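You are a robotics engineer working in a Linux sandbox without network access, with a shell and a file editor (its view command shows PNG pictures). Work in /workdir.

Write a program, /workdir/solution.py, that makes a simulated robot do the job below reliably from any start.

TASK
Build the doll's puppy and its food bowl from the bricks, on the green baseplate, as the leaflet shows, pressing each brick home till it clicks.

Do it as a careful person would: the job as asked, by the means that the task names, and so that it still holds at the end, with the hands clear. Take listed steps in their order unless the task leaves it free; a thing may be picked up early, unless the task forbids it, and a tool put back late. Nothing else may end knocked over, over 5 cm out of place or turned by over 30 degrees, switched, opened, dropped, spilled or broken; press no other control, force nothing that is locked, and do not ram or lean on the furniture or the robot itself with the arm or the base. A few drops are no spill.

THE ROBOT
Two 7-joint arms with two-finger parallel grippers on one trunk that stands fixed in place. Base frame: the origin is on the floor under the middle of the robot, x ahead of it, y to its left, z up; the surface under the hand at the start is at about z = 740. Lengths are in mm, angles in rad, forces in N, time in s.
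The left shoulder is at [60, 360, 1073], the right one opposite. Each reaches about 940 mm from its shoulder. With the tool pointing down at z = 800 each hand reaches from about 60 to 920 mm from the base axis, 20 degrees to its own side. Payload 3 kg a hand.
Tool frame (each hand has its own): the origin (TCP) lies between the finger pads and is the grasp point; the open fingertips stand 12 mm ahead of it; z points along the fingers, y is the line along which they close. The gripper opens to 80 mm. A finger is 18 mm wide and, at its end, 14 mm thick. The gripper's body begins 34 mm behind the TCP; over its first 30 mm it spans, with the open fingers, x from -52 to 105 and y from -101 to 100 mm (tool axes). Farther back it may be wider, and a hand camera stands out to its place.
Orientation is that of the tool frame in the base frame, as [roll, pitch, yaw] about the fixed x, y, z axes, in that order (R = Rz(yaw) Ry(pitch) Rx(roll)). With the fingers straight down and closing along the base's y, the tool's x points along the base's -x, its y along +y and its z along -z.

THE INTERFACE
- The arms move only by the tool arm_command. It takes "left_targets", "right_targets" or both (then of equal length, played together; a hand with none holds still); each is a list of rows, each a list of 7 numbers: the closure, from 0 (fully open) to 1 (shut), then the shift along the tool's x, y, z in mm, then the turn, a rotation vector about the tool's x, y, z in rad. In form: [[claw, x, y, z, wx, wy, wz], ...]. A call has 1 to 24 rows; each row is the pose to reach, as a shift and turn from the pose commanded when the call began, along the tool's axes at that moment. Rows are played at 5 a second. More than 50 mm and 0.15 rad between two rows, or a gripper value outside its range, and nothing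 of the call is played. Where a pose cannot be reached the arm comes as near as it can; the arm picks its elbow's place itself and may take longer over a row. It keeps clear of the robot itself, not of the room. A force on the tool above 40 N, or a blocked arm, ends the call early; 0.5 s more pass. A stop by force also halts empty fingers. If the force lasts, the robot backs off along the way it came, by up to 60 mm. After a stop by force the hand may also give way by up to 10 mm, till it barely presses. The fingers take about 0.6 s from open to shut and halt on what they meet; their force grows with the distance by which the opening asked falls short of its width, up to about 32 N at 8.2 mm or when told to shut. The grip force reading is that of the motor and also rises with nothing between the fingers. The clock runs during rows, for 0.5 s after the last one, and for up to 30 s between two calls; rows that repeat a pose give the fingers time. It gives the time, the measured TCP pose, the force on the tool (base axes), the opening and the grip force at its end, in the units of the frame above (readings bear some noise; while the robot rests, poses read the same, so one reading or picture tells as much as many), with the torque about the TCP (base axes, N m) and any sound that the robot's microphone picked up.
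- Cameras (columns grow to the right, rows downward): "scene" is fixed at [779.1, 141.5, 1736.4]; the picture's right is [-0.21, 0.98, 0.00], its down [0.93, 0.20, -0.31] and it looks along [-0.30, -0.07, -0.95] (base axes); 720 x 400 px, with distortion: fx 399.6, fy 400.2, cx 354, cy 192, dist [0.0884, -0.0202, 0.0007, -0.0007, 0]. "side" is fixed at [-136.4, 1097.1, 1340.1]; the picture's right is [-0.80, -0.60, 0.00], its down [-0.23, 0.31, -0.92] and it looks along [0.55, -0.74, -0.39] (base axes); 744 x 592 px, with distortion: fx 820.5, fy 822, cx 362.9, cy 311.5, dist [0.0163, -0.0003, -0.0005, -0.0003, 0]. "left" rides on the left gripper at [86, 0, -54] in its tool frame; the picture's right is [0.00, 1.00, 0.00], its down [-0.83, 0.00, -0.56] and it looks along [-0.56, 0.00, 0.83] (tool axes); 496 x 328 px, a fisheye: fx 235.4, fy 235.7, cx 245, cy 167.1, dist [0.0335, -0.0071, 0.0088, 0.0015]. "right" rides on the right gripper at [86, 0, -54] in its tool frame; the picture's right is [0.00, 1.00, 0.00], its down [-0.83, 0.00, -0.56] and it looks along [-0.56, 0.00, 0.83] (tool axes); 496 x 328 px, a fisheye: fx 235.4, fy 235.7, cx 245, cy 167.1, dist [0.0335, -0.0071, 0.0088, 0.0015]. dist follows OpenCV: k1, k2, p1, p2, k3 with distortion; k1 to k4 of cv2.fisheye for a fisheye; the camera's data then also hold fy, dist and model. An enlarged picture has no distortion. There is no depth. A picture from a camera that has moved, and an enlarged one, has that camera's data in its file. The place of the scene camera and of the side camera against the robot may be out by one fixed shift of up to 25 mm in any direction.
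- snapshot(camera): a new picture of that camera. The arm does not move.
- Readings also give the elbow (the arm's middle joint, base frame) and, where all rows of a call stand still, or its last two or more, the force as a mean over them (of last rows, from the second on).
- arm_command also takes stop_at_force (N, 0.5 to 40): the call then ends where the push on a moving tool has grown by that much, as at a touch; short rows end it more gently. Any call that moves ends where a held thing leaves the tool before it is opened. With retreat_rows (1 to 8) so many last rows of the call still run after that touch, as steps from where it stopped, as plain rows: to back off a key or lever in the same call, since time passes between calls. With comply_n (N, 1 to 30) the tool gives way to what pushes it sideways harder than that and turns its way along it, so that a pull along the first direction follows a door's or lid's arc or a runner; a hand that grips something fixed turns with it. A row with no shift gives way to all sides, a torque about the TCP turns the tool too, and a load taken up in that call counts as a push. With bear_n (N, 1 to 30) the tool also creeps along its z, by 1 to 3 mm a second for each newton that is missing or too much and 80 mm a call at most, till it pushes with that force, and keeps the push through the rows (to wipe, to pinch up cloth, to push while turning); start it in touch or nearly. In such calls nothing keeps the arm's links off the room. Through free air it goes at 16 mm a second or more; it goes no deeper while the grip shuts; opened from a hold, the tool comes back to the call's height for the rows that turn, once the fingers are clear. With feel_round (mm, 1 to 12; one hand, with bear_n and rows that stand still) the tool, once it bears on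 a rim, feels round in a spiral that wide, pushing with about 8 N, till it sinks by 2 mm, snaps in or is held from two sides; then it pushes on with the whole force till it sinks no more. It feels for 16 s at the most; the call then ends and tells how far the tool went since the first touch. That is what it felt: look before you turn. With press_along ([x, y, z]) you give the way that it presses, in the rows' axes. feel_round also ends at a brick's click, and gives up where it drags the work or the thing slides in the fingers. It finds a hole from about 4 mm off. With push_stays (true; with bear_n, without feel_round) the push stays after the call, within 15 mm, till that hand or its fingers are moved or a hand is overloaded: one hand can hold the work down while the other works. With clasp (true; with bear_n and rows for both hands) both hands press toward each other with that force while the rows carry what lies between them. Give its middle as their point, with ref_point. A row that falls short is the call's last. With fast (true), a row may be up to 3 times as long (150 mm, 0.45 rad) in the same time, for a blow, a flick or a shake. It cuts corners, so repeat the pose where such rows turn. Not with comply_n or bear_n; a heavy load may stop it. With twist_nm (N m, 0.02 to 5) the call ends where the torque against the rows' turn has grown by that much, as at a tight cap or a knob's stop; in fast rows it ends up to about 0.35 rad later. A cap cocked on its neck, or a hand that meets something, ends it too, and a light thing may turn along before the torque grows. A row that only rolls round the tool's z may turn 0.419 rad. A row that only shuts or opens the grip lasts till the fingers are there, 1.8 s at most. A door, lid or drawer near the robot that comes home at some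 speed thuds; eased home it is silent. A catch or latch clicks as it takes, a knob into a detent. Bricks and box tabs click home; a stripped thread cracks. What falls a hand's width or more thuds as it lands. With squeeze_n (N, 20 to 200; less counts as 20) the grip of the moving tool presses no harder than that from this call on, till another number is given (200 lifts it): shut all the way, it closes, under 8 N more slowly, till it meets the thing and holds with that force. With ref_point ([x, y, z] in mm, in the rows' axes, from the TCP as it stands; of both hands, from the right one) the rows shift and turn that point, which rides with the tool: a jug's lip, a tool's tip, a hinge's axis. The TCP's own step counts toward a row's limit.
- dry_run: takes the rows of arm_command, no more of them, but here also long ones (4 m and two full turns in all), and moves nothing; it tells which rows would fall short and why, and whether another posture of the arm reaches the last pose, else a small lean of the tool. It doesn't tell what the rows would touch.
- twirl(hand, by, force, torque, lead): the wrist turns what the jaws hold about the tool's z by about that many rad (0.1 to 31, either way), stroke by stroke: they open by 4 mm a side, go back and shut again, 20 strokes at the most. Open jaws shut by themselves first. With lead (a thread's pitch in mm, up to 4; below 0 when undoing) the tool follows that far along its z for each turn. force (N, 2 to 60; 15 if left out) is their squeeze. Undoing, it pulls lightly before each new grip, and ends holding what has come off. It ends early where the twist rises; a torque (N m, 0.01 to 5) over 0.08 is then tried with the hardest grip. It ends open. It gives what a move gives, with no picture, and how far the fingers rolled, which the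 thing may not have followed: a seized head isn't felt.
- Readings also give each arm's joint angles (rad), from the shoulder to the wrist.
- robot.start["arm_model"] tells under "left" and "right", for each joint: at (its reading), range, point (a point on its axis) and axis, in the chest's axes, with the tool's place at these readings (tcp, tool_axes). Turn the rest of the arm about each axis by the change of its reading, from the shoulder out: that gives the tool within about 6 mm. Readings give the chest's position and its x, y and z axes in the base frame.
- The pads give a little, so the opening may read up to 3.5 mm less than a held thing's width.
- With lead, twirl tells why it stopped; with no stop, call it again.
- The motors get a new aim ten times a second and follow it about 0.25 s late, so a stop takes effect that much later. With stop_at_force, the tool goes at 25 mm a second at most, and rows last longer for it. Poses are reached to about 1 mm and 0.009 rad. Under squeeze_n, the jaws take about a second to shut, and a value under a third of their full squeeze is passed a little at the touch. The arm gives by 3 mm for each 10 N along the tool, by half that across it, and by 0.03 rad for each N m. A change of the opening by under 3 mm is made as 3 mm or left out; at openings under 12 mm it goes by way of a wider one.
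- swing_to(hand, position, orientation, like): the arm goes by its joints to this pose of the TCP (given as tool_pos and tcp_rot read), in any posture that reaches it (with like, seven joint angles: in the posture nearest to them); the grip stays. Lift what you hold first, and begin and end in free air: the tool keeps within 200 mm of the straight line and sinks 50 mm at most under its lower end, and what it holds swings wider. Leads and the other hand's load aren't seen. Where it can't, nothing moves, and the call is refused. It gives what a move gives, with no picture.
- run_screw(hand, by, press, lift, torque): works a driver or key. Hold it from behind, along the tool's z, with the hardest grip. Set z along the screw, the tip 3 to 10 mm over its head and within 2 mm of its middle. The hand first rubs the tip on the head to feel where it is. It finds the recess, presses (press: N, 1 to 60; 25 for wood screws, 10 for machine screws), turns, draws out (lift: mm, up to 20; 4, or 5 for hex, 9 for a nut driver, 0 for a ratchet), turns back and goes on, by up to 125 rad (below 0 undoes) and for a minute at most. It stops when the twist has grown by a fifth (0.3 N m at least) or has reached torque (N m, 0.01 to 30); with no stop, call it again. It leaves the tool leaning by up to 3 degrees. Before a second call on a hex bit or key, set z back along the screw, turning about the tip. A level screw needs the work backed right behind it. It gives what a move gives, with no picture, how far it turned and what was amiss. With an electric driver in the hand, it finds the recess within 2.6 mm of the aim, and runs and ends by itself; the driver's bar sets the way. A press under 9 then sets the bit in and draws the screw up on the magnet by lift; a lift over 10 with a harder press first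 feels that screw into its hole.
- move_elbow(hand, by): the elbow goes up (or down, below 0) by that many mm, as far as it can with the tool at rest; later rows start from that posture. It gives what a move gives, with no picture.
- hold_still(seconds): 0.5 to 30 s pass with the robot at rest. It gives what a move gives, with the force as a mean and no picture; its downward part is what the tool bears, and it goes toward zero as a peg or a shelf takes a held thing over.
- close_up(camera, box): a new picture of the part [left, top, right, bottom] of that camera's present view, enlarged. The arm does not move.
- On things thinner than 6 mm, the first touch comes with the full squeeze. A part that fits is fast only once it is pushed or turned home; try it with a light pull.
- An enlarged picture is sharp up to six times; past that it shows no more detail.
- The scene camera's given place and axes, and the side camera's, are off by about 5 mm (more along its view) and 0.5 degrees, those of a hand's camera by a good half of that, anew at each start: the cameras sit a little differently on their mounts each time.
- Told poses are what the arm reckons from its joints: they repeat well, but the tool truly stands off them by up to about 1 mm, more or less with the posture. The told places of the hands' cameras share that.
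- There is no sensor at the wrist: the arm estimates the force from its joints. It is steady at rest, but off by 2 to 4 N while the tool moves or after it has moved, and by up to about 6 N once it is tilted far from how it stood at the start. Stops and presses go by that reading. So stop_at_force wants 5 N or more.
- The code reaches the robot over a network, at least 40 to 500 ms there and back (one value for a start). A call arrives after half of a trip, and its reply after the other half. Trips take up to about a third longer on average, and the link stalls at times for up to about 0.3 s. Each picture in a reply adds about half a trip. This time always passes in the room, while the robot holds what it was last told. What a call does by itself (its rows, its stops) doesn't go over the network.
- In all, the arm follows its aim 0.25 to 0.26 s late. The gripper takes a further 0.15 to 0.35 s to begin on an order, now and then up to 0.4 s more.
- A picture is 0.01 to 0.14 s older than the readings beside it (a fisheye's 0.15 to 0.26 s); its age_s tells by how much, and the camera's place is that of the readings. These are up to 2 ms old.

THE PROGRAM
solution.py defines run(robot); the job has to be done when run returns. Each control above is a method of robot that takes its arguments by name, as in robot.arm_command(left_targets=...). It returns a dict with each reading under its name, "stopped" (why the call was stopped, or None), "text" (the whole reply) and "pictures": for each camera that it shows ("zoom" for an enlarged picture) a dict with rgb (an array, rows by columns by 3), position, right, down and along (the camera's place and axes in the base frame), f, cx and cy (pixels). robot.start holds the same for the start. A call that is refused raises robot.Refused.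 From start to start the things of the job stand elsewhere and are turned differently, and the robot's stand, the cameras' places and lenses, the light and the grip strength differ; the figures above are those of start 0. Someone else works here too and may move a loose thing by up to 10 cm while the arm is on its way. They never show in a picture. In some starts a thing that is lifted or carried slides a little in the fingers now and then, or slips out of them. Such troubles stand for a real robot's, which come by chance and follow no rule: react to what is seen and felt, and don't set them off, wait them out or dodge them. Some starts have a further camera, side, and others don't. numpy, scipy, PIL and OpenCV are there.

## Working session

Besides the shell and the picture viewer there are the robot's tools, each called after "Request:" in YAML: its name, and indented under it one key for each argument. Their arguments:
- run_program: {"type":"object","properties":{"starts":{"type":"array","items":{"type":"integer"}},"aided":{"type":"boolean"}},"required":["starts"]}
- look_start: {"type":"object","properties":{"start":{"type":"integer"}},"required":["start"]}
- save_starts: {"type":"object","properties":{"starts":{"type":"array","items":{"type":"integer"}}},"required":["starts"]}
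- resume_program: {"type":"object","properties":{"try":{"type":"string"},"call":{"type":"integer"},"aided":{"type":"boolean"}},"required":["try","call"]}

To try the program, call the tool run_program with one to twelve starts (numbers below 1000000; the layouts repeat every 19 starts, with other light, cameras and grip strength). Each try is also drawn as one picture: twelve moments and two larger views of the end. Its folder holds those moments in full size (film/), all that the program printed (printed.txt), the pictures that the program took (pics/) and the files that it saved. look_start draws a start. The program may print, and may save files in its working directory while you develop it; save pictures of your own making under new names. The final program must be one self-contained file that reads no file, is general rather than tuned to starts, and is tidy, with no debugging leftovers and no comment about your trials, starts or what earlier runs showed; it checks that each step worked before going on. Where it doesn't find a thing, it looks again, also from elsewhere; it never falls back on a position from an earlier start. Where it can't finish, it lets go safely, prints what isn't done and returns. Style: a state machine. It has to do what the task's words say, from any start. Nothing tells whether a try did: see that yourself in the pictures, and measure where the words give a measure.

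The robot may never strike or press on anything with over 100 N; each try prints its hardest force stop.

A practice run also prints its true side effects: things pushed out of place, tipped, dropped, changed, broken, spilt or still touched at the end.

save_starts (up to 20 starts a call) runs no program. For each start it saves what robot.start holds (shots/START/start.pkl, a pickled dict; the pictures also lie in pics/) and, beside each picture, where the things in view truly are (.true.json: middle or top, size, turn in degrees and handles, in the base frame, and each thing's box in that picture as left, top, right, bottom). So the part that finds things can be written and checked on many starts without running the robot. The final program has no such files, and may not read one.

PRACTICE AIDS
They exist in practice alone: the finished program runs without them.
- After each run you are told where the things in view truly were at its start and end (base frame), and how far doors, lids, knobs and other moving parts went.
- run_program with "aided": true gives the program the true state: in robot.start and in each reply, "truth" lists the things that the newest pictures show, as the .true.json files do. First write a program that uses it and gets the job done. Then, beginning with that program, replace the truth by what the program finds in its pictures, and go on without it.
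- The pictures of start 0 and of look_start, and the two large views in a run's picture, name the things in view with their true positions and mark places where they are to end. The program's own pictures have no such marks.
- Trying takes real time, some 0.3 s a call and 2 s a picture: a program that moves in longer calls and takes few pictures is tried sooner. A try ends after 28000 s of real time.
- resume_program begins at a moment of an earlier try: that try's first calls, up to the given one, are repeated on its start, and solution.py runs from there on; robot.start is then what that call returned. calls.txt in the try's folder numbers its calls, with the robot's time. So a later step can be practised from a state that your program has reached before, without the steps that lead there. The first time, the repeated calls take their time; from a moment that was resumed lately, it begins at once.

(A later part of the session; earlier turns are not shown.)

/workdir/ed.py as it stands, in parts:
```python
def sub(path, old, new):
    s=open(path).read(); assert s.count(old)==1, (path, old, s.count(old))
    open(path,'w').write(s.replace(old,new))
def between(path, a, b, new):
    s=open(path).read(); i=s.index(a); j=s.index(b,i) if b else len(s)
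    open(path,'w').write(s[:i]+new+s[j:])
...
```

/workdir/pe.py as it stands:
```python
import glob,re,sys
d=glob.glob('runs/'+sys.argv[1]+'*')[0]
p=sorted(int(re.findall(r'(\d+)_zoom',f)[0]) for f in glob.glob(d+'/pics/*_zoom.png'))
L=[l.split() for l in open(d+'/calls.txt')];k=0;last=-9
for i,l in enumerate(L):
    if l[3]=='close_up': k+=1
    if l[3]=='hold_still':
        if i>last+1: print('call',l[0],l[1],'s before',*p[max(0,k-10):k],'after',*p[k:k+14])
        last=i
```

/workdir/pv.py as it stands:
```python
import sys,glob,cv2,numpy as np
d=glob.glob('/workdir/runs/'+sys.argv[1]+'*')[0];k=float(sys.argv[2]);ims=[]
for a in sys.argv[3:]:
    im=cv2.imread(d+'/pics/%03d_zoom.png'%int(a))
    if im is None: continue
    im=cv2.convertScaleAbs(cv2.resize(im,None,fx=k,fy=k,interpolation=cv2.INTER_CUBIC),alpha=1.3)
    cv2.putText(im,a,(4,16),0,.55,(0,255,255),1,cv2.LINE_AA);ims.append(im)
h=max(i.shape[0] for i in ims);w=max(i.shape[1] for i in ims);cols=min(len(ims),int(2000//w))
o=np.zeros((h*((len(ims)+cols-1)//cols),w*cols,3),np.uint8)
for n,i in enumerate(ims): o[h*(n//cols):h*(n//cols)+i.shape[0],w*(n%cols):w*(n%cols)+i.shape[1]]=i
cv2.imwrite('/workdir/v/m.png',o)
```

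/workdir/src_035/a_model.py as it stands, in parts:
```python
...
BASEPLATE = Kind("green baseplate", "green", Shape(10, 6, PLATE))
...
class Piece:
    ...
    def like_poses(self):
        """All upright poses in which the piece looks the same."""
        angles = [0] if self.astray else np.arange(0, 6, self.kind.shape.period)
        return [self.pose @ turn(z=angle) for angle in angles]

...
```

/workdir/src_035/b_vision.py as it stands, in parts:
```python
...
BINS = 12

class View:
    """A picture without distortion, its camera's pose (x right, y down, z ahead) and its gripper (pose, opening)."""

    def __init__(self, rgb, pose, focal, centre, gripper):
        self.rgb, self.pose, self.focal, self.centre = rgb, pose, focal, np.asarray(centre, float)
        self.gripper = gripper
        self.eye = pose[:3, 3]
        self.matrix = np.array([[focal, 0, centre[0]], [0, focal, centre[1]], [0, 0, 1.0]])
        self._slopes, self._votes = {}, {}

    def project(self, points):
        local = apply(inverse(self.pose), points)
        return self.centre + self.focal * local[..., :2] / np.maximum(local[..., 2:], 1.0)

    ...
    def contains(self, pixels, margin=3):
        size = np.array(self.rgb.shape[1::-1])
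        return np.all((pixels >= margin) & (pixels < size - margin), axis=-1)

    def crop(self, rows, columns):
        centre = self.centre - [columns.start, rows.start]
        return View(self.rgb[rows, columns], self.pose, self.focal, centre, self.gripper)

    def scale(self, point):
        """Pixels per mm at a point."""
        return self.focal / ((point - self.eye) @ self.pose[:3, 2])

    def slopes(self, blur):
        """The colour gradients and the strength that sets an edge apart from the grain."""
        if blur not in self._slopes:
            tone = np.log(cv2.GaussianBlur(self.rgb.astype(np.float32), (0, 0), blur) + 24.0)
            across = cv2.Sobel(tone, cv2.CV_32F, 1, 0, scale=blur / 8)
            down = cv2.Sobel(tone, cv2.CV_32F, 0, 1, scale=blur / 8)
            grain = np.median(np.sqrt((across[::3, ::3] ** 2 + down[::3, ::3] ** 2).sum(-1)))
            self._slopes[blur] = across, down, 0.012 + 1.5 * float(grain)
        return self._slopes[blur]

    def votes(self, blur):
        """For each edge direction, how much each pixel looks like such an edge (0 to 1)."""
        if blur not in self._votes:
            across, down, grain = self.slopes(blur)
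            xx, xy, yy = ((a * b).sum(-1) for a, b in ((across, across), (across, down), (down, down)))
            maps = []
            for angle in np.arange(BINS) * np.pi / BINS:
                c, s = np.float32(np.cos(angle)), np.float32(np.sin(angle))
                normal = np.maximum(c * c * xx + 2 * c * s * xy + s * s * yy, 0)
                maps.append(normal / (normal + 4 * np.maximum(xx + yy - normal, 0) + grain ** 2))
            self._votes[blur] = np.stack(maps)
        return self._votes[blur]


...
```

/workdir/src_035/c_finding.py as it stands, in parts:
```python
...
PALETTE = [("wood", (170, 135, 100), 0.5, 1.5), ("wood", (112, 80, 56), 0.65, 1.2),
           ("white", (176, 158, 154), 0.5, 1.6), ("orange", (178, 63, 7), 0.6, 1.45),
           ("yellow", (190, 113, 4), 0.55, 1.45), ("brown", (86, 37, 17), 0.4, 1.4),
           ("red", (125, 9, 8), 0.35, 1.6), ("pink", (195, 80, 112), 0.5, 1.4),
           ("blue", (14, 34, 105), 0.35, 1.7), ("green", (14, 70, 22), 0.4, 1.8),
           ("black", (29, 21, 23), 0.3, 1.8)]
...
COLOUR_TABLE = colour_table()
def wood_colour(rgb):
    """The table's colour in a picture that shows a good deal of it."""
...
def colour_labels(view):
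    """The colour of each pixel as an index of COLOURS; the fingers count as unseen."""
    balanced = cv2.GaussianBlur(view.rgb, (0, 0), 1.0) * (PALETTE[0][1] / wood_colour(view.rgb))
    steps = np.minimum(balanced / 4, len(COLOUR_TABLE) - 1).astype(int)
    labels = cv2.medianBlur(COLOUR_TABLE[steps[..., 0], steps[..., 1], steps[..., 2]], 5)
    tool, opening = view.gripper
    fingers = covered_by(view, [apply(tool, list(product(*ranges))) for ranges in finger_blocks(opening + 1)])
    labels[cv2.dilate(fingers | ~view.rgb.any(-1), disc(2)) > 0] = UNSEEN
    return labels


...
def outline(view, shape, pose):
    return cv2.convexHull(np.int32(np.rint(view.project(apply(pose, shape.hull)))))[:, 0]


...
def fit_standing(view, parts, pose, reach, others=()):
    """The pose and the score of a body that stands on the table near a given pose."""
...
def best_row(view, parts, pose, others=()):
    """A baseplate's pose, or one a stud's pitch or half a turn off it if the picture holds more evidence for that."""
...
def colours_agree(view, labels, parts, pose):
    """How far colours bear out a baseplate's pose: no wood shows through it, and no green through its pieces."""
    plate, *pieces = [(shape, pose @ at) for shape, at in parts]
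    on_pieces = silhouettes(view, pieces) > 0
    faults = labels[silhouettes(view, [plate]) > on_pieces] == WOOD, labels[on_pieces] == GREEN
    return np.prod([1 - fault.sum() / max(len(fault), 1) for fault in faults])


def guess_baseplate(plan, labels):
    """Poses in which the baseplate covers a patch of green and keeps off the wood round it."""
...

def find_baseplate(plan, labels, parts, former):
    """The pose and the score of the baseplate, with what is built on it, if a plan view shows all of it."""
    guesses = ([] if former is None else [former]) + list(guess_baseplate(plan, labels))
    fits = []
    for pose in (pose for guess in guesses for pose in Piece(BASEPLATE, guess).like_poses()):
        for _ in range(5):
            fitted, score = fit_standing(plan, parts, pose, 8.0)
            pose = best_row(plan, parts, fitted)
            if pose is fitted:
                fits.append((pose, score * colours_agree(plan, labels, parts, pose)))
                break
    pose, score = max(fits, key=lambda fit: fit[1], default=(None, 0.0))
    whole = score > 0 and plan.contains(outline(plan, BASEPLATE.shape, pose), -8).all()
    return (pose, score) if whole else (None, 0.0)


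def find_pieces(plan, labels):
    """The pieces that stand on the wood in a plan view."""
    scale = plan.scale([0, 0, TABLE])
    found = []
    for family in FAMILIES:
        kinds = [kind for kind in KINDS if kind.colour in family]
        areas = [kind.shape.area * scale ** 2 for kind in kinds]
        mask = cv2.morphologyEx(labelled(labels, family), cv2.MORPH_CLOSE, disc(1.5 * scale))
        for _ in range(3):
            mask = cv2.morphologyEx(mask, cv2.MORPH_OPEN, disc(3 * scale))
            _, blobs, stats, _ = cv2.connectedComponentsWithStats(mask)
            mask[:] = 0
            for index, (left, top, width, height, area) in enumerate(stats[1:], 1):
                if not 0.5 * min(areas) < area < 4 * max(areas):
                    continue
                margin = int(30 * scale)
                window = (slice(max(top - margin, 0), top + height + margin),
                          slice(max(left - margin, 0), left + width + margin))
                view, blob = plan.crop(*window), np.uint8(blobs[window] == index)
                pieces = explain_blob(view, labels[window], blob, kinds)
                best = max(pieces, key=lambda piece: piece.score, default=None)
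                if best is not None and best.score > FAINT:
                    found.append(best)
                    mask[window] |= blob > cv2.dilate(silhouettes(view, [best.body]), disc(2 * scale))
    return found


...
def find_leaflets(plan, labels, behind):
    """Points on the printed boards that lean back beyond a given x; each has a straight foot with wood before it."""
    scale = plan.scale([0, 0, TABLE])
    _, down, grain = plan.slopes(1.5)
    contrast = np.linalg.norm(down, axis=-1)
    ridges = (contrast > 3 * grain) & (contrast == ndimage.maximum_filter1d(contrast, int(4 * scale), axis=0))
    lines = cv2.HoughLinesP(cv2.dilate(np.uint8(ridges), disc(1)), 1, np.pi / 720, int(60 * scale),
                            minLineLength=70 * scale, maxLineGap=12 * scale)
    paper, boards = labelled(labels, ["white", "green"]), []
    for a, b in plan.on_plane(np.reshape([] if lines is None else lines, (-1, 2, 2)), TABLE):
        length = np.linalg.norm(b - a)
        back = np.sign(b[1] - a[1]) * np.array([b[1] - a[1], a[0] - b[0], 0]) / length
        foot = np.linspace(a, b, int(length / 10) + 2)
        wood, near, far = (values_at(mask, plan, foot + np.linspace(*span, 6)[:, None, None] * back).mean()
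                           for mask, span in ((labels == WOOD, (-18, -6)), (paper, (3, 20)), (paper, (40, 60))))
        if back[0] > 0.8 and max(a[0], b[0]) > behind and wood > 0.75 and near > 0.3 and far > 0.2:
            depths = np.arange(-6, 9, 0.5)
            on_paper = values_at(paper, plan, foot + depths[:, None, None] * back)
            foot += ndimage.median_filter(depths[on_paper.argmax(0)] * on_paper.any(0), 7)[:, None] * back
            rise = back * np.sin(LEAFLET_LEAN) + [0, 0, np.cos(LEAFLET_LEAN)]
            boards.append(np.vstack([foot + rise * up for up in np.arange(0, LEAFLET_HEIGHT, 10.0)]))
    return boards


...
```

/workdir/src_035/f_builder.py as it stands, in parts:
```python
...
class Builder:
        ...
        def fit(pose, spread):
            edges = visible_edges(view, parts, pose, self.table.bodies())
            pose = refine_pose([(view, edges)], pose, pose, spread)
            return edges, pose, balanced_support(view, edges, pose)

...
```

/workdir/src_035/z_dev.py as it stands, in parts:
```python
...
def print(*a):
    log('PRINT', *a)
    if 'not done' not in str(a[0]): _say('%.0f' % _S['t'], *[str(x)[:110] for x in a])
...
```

```bash
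cd /workdir; python3 - <<'E'
from ed import *
sub(V,'''class View:
''','''def colour_slopes(rgb, blur):
    """A picture's colour gradients and the strength that sets an edge apart from the grain."""
    tone = np.log(cv2.GaussianBlur(rgb.astype(np.float32), (0, 0), blur) + 24.0)
    across = cv2.Sobel(tone, cv2.CV_32F, 1, 0, scale=blur / 8)
    down = cv2.Sobel(tone, cv2.CV_32F, 0, 1, scale=blur / 8)
    grain = np.median(np.sqrt((across[::3, ::3] ** 2 + down[::3, ::3] ** 2).sum(-1)))
    return across, down, 0.012 + 1.5 * float(grain)


class View:
''')
between(V,'    def slopes(self, blur):','    def votes(','''    def slopes(self, blur):
        if blur not in self._slopes:
            self._slopes[blur] = colour_slopes(self.rgb, blur)
        return self._slopes[blur]

''')
sub(V,'''            maps = []
            for angle in np.arange(BINS) * np.pi / BINS:
''','''            maps = self._votes[blur] = np.empty((BINS, *xx.shape), np.float32)
            for index, angle in enumerate(np.arange(BINS) * np.pi / BINS):
''')
sub(V,'''                maps.append(normal / (normal + 4 * np.maximum(xx + yy - normal, 0) + grain ** 2))
            self._votes[blur] = np.stack(maps)
''','''                maps[index] = normal / (normal + 4 * np.maximum(xx + yy - normal, 0) + grain ** 2)
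''')
sub(C,'_, down, grain = plan.slopes(1.5)\n    contrast = np.linalg.norm(down, axis=-1)','down, grain = colour_slopes(plan.rgb, 1.5)[1:]\n    contrast = np.linalg.norm(down, axis=-1)')
sub(C,'''    balanced = cv2.GaussianBlur(view.rgb, (0, 0), 1.0) * (PALETTE[0][1] / wood_colour(view.rgb))
    steps = np.minimum(balanced / 4, len(COLOUR_TABLE) - 1).astype(int)
''','''    balanced = np.arange(256)[None, :, None] * (PALETTE[0][1] / wood_colour(view.rgb))
    steps = cv2.LUT(cv2.GaussianBlur(view.rgb, (0, 0), 1.0), np.uint8(np.minimum(balanced / 4, len(COLOUR_TABLE) - 1)))
''')
between(C,'def find_baseplate(','def find_pieces(','''def settle_baseplate(plan, labels, parts, guess):
    """The poses and scores at which a baseplate comes to fit, either way round, starting from a guess."""
    column, row = np.int32(plan.project(guess[:3, 3]))
    reach = int(170 * plan.scale(guess[:3, 3]))
    window = tuple(slice(max(middle - reach, 0), max(middle + reach, 0)) for middle in (row, column))
    view = plan.crop(*window)
    for pose in Piece(BASEPLATE, guess).like_poses() if min(view.rgb.shape[:2]) > reach else []:
        for _ in range(5):
            fitted, score = fit_standing(view, parts, pose, 8.0)
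            pose = best_row(view, parts, fitted)
            if pose is fitted:
                yield pose, score * colours_agree(view, labels[window], parts, pose)
                break


def find_baseplate(plan, labels, parts, former):
    """The pose and the score of the baseplate, with what is built on it, if a plan view shows all of it."""
    guesses = ([] if former is None else [former]) + list(guess_baseplate(plan, labels))
    fits = [fit for guess in guesses for fit in settle_baseplate(plan, labels, parts, guess)]
    pose, score = max(fits, key=lambda fit: fit[1], default=(None, 0.0))
    whole = score > 0 and plan.contains(outline(plan, BASEPLATE.shape, pose), -8).all()
    return (pose, score) if whole else (None, 0.0)


''')
sub(C,"min(view.rgb.shape[:2]) > reach else","min(view.rgb.shape[:2]) > reach / 2 else")
E
grep -n "slopes(\|votes(" src/*.py; for r in 036_start40 036_start44; do python3 mem1.py src $r; done; cat src/c_strays.py | head -140
```

```text
src/b_vision.py:6:def colour_slopes(rgb, blur):
src/b_vision.py:47:    def slopes(self, blur):
src/b_vision.py:49:            self._slopes[blur] = colour_slopes(self.rgb, blur)
src/b_vision.py:52:    def votes(self, blur):
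src/b_vision.py:55:            across, down, grain = self.slopes(blur)
src/b_vision.py:122:def edge_votes(view, pixels, normals, blur):
src/b_vision.py:124:    votes = view.votes(blur)
src/b_vision.py:148:        score = edge_votes(view, view.project(points), normals, blur_for(0.45 * spacing * scale)).mean(1)
src/b_vision.py:156:    across, down, grain = view.slopes(blur)
src/c_finding.py:277:    down, grain = colour_slopes(plan.rgb, 1.5)[1:]
src/c_strays.py:45:        across, down, grain = view.slopes(1.0)
src/c_strays.py:72:        votes = edge_votes(view, view.project(points), in_picture(view, some, pose)[1], 1.5)
import                 peak  131 MB  now  108 MB  0.7s
plan                   peak  146 MB  now  146 MB  1.0s
labels                 peak  148 MB  now  149 MB  1.1s
plan                   peak  166 MB  now  160 MB  1.3s
labels                 peak  166 MB  now  160 MB  1.4s
plan                   peak  166 MB  now  164 MB  1.7s
labels                 peak  166 MB  now  164 MB  1.7s
plan                   peak  172 MB  now  172 MB  2.0s
labels                 peak  172 MB  now  172 MB  2.0s
baseplate              peak  175 MB  now  175 MB  3.8s
stock                  peak  175 MB  now  176 MB  13.1s
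surroundings           peak  192 MB  now  157 MB  14.3s
[708.03881945   5.8535308 ] -90.44855886022953 20 [] 4174 3420
import                 peak  131 MB  now  108 MB  0.8s
plan                   peak  146 MB  now  146 MB  1.1s
labels                 peak  148 MB  now  149 MB  1.2s
plan                   peak  166 MB  now  160 MB  1.4s
labels                 peak  166 MB  now  160 MB  1.5s
plan                   peak  166 MB  now  164 MB  1.8s
labels                 peak  166 MB  now  164 MB  1.8s
plan                   peak  171 MB  now  171 MB  2.1s
labels                 peak  171 MB  now  171 MB  2.2s
baseplate              peak  195 MB  now  175 MB  6.4s
stock                  peak  195 MB  now  177 MB  18.4s
surroundings           peak  195 MB  now  192 MB  19.6s
[560.54034339  49.01048631] 91.51272882725318 20 [] 4317 4144
# ---------------------------------------------------------------- finding a piece that may lie anyhow

FACES_UP = [turn(x=count * QUARTER) for count in range(4)] + [turn(y=QUARTER), turn(y=-QUARTER)]
# What each colour may be taken for, in the shade of a piece's own hollow for instance.
SHADES = {"white": ["white"], "orange": ["orange", "red"], "yellow": ["yellow", "orange"], "red": ["red"],
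          "pink": ["pink", "red"], "blue": ["blue"], "brown": ["brown", "black"], "black": ["black", "brown"]}


def depth_inside(points, bodies):
    """How deep points lie inside any of the bodies (shape, pose); outside them it is below zero."""
    depths = [(shape.planes[:, 3] - apply(inverse(pose), points) @ shape.planes[:, :3].T).min(-1)
              for shape, pose in bodies]
    return np.max(depths + [np.full(points.shape[:-1], -np.inf)], axis=0)


def unexplained(view, mask, kind, known):
    """The part of a mask of a kind's colour that the known pieces do not account for."""
    alike = [piece.body for piece in known if piece.kind.colour in SHADES[kind.colour]]
    return mask > cv2.dilate(silhouettes(view, alike), disc(3))


def coloured_spaces(views, masks, kind, place, known, build):
    """Clouds of points round a place that have a kind's colour from every side, the largest first."""
    bodies = [piece.body for piece in known]
    top = max([TABLE + 30] + [pose[2, 3] + shape.top for shape, pose in bodies])
    grid = np.moveaxis(np.mgrid[-90:91:3, -90:91:3, TABLE + 1:top + 36:3], 0, -1) + [*place[:2], 0]
    votes = sum(np.float32(values_at(unexplained(view, mask, kind, known), view, grid))
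                for view, mask in zip(views, masks))
    likely = votes > 1.5
    votes[likely] *= depth_inside(grid[likely], build) < -1
    for view, mask in zip(views, masks):
        votes[likely] -= in_sight(view, grid[likely], bodies) > values_at(mask, view, grid[likely])
    votes = ndimage.gaussian_filter(np.maximum(votes - 1.5, 0), 1.0)
    regions, count = ndimage.label(votes > 0.25 * votes.max())
    sizes = ndimage.sum(votes, regions, np.arange(count + 1))
    return [grid[regions == index] for index in 1 + np.argsort(-sizes[1:])[:3] if sizes[index] > 10]


def likely_axes(views, masks, count=7):
    """The sets of three square axes along which most of the edges inside the masks run."""
    frames = Rotation.random(40000, random_state=0).as_matrix()
    directions = frames[:5000, :, 2]
    votes = np.zeros(len(directions))
    for view, mask in zip(views, masks):
        across, down, grain = view.slopes(1.0)
        xx, xy, yy = ((a * b).sum(-1) for a, b in ((across, across), (across, down), (down, down)))
        rows, columns = np.nonzero(mask & (xx + yy > 4 * grain ** 2))
        rows, columns = (index[::len(index) // 1000 + 1] for index in (rows, columns))
        angle = 0.5 * np.arctan2(2 * xy, xx - yy)[rows, columns]
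        rays = np.c_[(np.c_[columns, rows] - view.centre) / view.focal, np.ones(len(rows))]
        normals = np.cross(rays, np.c_[-np.sin(angle), np.cos(angle), 0 * angle])
        local = np.float32(directions @ view.pose[:3, :3])
        off, along = (local @ np.float32(v.T / np.linalg.norm(v, axis=1)) for v in (normals, rays))
        votes += np.sqrt(np.exp(-off ** 2 / (0.005 * (1.001 - along ** 2))).sum(1) / (len(rows) + 100))
    nearest = cKDTree(np.vstack([directions, -directions])).query(frames.swapaxes(1, 2))[1]
    frames = frames[np.argsort(-votes[nearest % len(directions)].sum(1))]
    for _ in range(count):
        pose = np.eye(4)
        pose[:3, :3] = frames[0]
        yield pose
        frames = frames[np.abs(frames[0].T @ frames).max(1).min(1) < 0.985]


def best_shift(sightings, masks, pose, reach):
    """The evidence and the pose after the shift that lays the most edges on edges in the masks."""
    shifts = np.stack(np.meshgrid(*(np.arange(-most, most, 1.6) for most in reach)), -1).reshape(-1, 3)
    shifts = shifts @ pose[:3, :3].T
    total = np.zeros(len(shifts))
    for (view, edges), mask in zip(sightings, masks):
        some = edges[::len(edges) // 70 + 1]
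        points = apply(pose, some.points) + shifts[:, None]
        votes = edge_votes(view, view.project(points), in_picture(view, some, pose)[1], 1.5)
        total += (votes * values_at(mask, view, points) - FAINT).sum(1) * len(edges) / max(len(some), 1)
    return total.max(), shift(*shifts[total.argmax()]) @ pose


def fit_stray(views, masks, kind, space, bodies):
    """The evidence for the piece, turned any way, that the pictures bear out best near a cloud of points."""
    shape, middle = kind.shape, space.mean(0)

    def sightings(pose):
        return [(view, visible_edges(view, [(shape, np.eye(4))], pose, bodies)) for view in views]

    def polished(pose):
        for window in (3.0, 2.2, 1.5):
            pose = refine_pose(sightings(pose), pose, pose, [5, 5, 5, 0.2, 0.2, 0.2], window)
        counts, supports = np.transpose([
            (len(edges), support(view, edges, refine_pose([(view, edges)], pose, pose, [0.7] * 3 + [0.004] * 3)))
            for view, edges in sightings(pose)])
        return counts @ (supports - FAINT), Piece(kind, pose, counts @ supports / (counts.sum() + 20))

    masks = [cv2.dilate(mask, disc(1.5 * view.scale(middle))) for view, mask in zip(views, masks)]
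    near = [mask & cv2.dilate(covered_by(view, [space]), disc(7 * view.scale(middle)))
            for view, mask in zip(views, masks)]
    guesses = [shift(*middle) @ axes @ face @ turn(z=angle) @ shift(*-shape.middle)
               for axes in likely_axes(views, near) for face in FACES_UP
               for angle in np.arange(0, shape.period - 0.1, QUARTER)]
    reach = 8 + 0.45 * np.r_[shape.half, shape.height]
    guesses = sorted((best_shift(sightings(pose), masks, pose, reach) for pose in guesses), key=lambda fit: -fit[0])
    return max((polished(pose) for _, pose in guesses[:16]), key=lambda fit: fit[0])


def find_stray(views, kind, place, known, build):
    """The piece of a kind that pictures from several sides show near a place, among known pieces and the build."""
    known = [piece for piece in known if apart(piece.pose, shift(*place)) < 200]
    masks = [labelled(colour_labels(view), SHADES[kind.colour]) for view in views]
    fits = [fit_stray(views, masks, kind, space, [piece.body for piece in known])
            for space in coloured_spaces(views, masks, kind, place, known, build)]
    for evidence, piece in sorted(fits, key=lambda fit: -fit[0]):
        points = apply(piece.pose, np.vstack([kind.shape.surface, kind.shape.middle]))
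        if piece.score > CLEARLY and evidence > 80 and depth_inside(points, build).max() < 2.8:
            if piece.pose[2, 2] > 0.98 and piece.pose[2, 3] < TABLE + 2.0:
                piece.pose = levelled(piece.pose, TABLE)
            return piece
    return None


def suspect_places(scans, kind, last, glimpses, known):
    """Where a kind was last or was seen faintly, and where plan views show its colour with no known piece there."""
    ranked = [(80.0, last)] + [(50.0, place) for place in glimpses]
    for plan, labels in scans:
        scale = plan.scale([0, 0, TABLE])
        mask = np.uint8(unexplained(plan, labelled(labels, SHADES[kind.colour]), kind, known))
        mask = cv2.morphologyEx(cv2.morphologyEx(mask, cv2.MORPH_CLOSE, disc(scale)), cv2.MORPH_OPEN, disc(2 * scale))
        _, _, stats, centres = cv2.connectedComponentsWithStats(mask)
        for area, centre in zip(stats[1:, cv2.CC_STAT_AREA] / scale ** 2, centres[1:]):
            place, share = plan.on_plane(centre, TABLE + 10), area / kind.shape.area
            if area > 60 and share < 4:
                ranked.append((np.linalg.norm((place - last)[:2]) / 2 + 40 * abs(np.log(share)), place))
    places = []
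    for _, place in sorted(ranked, key=lambda entry: entry[0]):
        if all(np.linalg.norm((place - other)[:2]) > 35 for other in places):
            places.append(place)
    return places[:5]
```

```bash
cd /workdir; (OMP_NUM_THREADS=1 timeout 560 python3 bp1.py 2 4 > /tmp/bp_0.txt 2>&1 &  OMP_NUM_THREADS=1 timeout 560 python3 bp1.py 3 4 > /tmp/bp_1.txt 2>&1; wait); cat /tmp/bp_[01].txt | wc -l;  cat /tmp/bp_[01].txt | sort -n | grep -E 'BAD|inview . 1.*(flip|lost) none|Error' | grep -v '028_start10 . 1[2-9]' | cut -c1-190; cat /tmp/bp_[01].txt | grep -o 'flip ok [0-9.]*' | sort | head -5; python3 pe.py 036_start41; python3 pe.py 036_start42; cat pst.py
```

```text
129
flip ok 0.45
flip ok 0.48
flip ok 0.50
flip ok 0.55
flip ok 0.55
call 622 838.0 s before 627 635 640 645 647 654 661 666 671 674 after 679 680 681 682 684 691 694 698 699 701 703 705 710 716
call 668 911.1 s before 694 698 699 701 703 705 710 716 719 721 after 726 727 728 729 731 733 736 738 740 743 750 751 752 753
call 691 961.4 s before 726 727 728 729 731 733 736 738 740 743 after 750 751 752 753 755 757 760 762 764 767 771 772 775 777
call 646 698.4 s before 639 649 655 657 667 674 676 684 689 691 after 696 697 698 699 701 707 710 713 714 716 718 720 725 731
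# press statistics: pst.py RUN...
import sys,glob,re,numpy as np,collections
rows=[]
for run in sys.argv[1:]:
  for d in sorted(glob.glob('runs/%s_start*'%run)):
    cur=None
    for l in open(d+'/log.txt'):
        if 'ALIGNED' in l:
            m=re.search(r'ALIGNED (\d+) \[(.*?)\]',l); cur=dict(d=d[5:],t=float(l[:6]),seat=int(m[1]),al=np.array(m[2].split(),float),s=[],sight=[],end=None); rows.append(cur)
        elif cur and cur['end'] is None:
            if 'SUNK' in l:
                m=re.search(r'SUNK (\S+) \[(.*?)\] clicks (\d+) F (\S+) gap (\S+)',l); cur['s'].append((float(m[1]),np.array(m[2].split(),float),int(m[3]),float(m[4]),float(m[5])))
            elif 'sight err' in l:
                m=re.search(r'sight err \[(.*?)\].*gap (\S+)',l); cur['sight'].append((np.array(m[1].split(),float),float(m[2])))
            else:
                m=re.match(r' *[\d.]+ (ALIGN|RELEASE|RECOVER|PRESS) ',l)
                if m and (m[1]!='PRESS' or cur['s']): cur['end']=m[1]
print(len(rows),collections.Counter(r['end'] for r in rows))
by=collections.defaultdict(list)
for r in rows: by[r['seat']].append(r)
for k in sorted(by):
    f=[max(s[3] for s in r['s'])-r['s'][0][3] for r in by[k] if r['s'] and r['end']=='RELEASE']
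    print(k,len(by[k]),'retry',sum(r['end']!='RELEASE' for r in by[k]),'F',np.percentile(f,[10,50,90,100]).round(1))
lat=np.array([np.abs(r['sight'][0][0][:2]) for r in rows if r['sight']]); bad=np.array([r['end']!='RELEASE' or not r['s'][-1][2] for r in rows if r['sight']])
e=lat.max(1)
for a,b in ((0,.3),(.3,.5),(.5,.7),(.7,.9),(.9,1.2),(1.2,9)): m=(e>=a)&(e<b); print(a,b,m.sum(),bad[m].sum())
for r in rows:
    if r['s'] and (r['end']!='RELEASE' or not r['s'][-1][2]): print(r['d'],r['t'],r['seat'],r['end'],r['sight'] and r['sight'][0][0][:2],[(s[3],s[4]) for s in r['s']],[g for _,g in r['sight']])
```

```bash
cd /workdir; python3 pst.py 030 032 035 | head -27; python3 pst.py 030 032 035 | tail -n +28 | awk '{print $1,$3}' | sort | uniq -c | sort -nr | head -12; python3 - <<'E'
import glob,re
for r,lo,hi in (('036_start41',560,725),('036_start42',570,735)):
    p=sorted(int(re.findall(r'(\d+)_zoom',f)[0]) for f in glob.glob('runs/'+r+'/pics/*_zoom.png'));print(*[x for x in p if lo<x<hi])
E
```

```text
775 Counter({'RELEASE': 710, 'ALIGN': 65})
0 40 retry 4 F [ 8.2  9.5 13.9 15.7]
1 38 retry 2 F [ 7.6  9.1 14.2 17.1]
2 40 retry 4 F [ 7.7 10.  14.2 16.1]
3 38 retry 2 F [ 7.8  9.4 14.8 16. ]
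4 39 retry 3 F [ 7.7  9.9 14.7 16.3]
5 41 retry 5 F [ 7.   8.6 11.4 17.6]
6 38 retry 2 F [15.2 18.2 22.9 24.8]
7 37 retry 1 F [14.8 16.5 22.5 25.2]
8 38 retry 2 F [ 7.4  9.2 13.  15.8]
9 39 retry 3 F [ 6.7  8.8 13.1 15. ]
10 38 retry 3 F [ 8.2 10.7 15.8 17. ]
11 39 retry 4 F [ 8.7 10.8 15.9 19. ]
12 39 retry 4 F [ 7.8  9.  11.6 16.4]
13 35 retry 0 F [ 7.3  9.6 13.4 17.8]
14 40 retry 5 F [4.2 5.4 6.5 7.6]
15 39 retry 4 F [ 7.   9.4 14.8 16.5]
16 41 retry 6 F [3.4 5.  6.5 8.3]
17 37 retry 2 F [3.1 5.2 6.4 8.3]
18 38 retry 3 F [16.3 20.7 24.9 25.4]
19 41 retry 6 F [ 7.3  8.5 13.2 16.3]
0 0.3 413 11
0.3 0.5 194 11
0.5 0.7 89 20
0.7 0.9 50 17
0.9 1.2 19 4
1.2 9 10 9
      6 035_start333334 16
      2 035_start555556 12
      2 032_start3 0
      1 035_start910111 5
      1 035_start888889 14
      1 035_start888889 11
      1 035_start888889 1
      1 035_start70707 18
      1 035_start70707 11
      1 035_start600613 11
      1 035_start555556 6
      1 035_start555556 5
563 571 577 582 587 589 602 608 612 616 618 627 635 640 645 647 654 661 666 671 674 679 680 681 682 684 691 694 698 699 701 703 705 710 716 719 721
574 577 579 582 585 586 589 591 593 600 605 607 619 624 626 631 637 639 649 655 657 667 674 676 684 689 691 696 697 698 699 701 707 710 713 714 716 718 720 725 731 734Exception ignored on flushing sys.stdout:
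BrokenPipeError: [Errno 32] Broken pipe
```

```bash
cd /workdir; python3 pv.py 036_start41 0.66 563 571 577 587 608 618 661 674 703 705 710 716; cp v/m.png v/a.png; python3 pv.py 036_start42 0.66 586 589 591 593 600 605 639 689 718 720 725 731;  python3 -c "
import cv2,numpy as np
a,b=cv2.imread('v/a.png'),cv2.imread('v/m.png');w=max(a.shape[1],b.shape[1])
cv2.imwrite('v/m.png',np.vstack([np.pad(i,((0,0),(0,w-i.shape[1]),(0,0))) for i in (a,b)]))"
```

```text
(no output)
```

View /workdir/v/m.png

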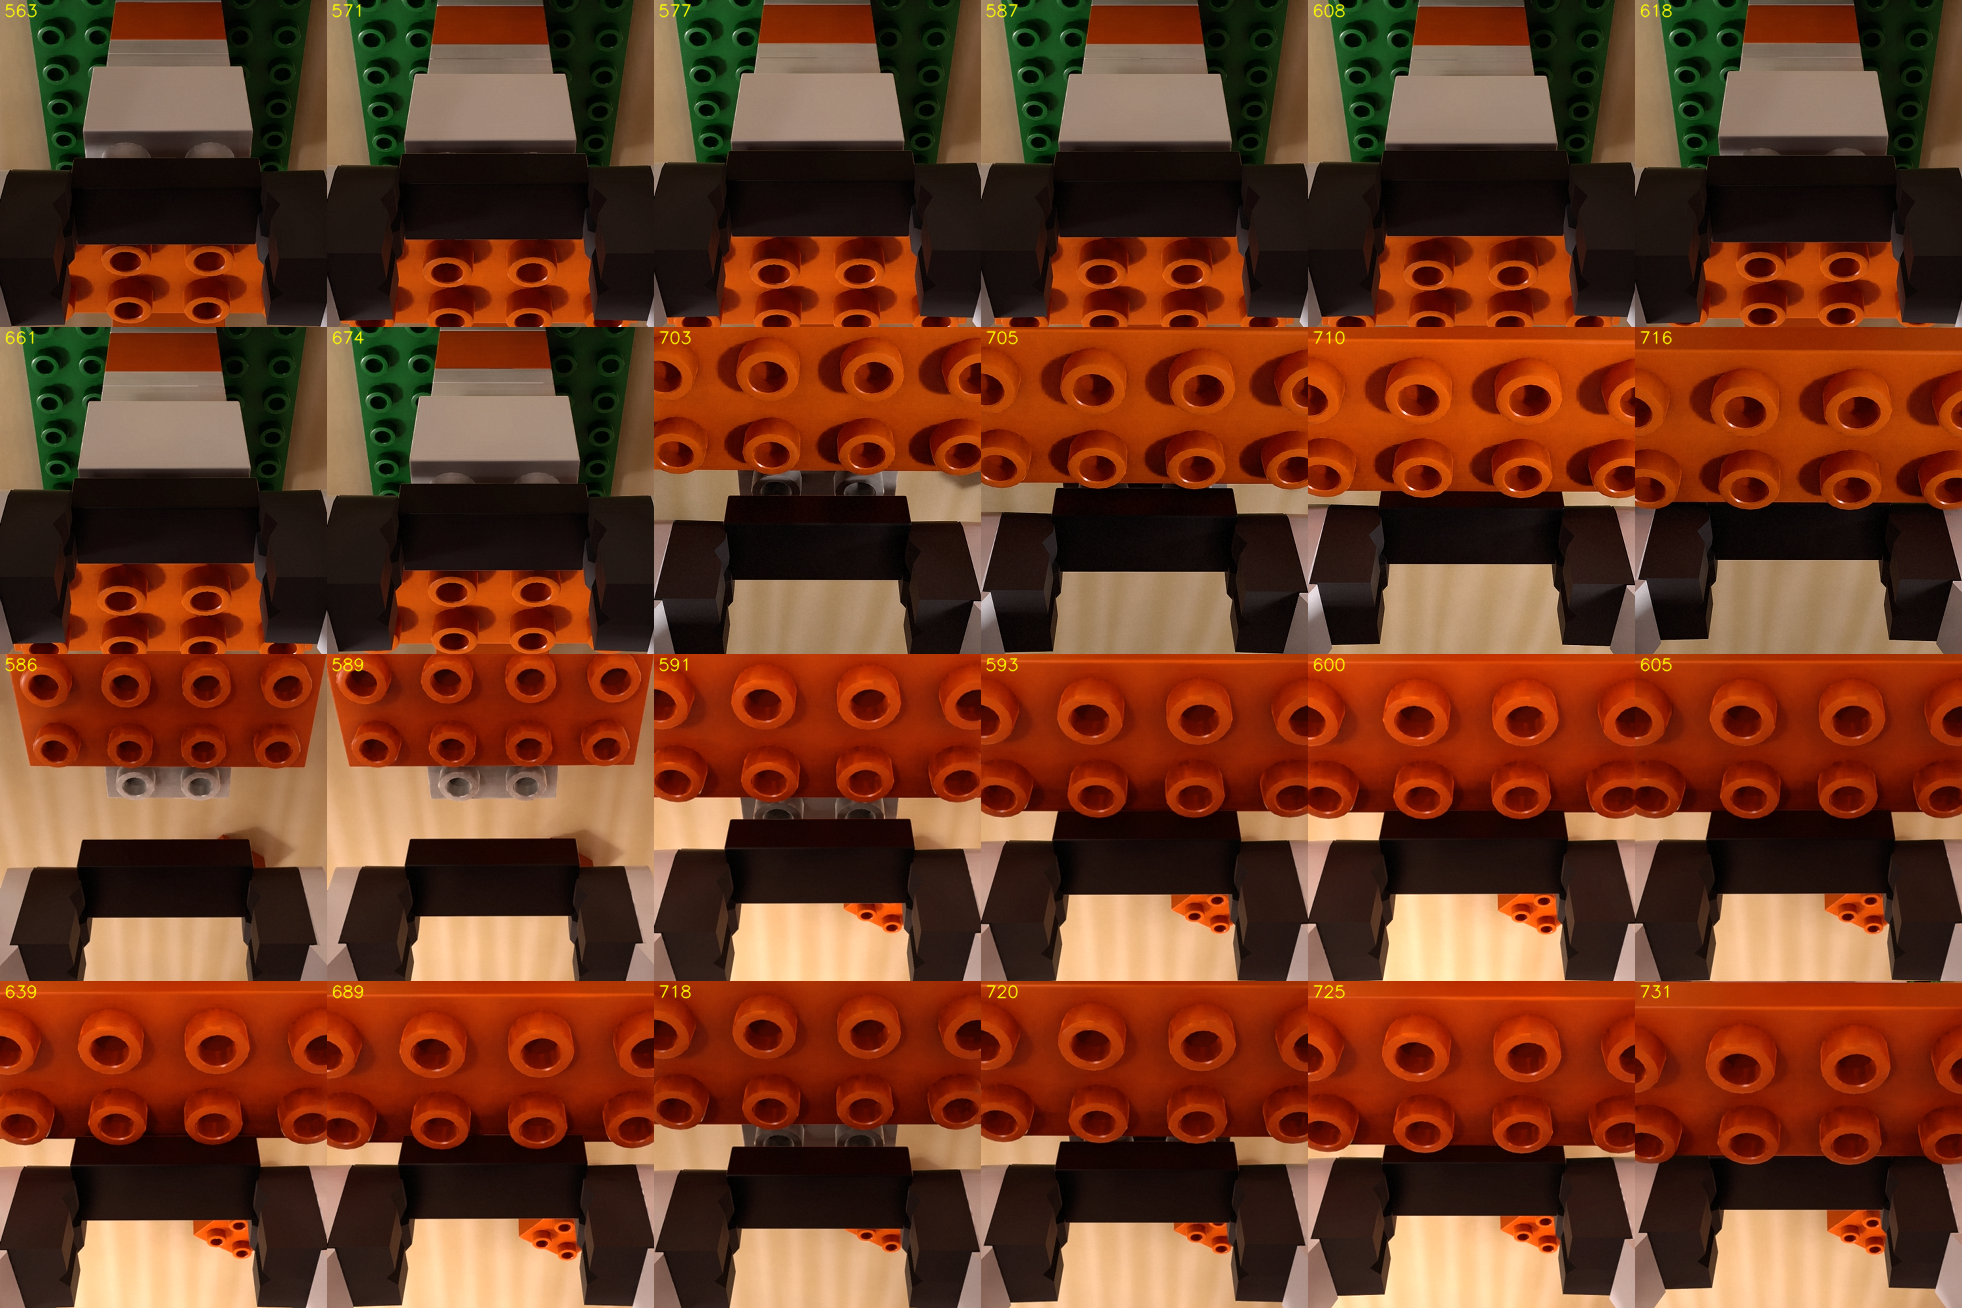

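```bash
cd /workdir && cp solution.py final_037.py && cp -r src src_037 && free -m
```

```text
               total        used        free      shared  buff/cache   available
Mem:            3987         402        3213          13         637        3584
Swap:              0           0           0
```

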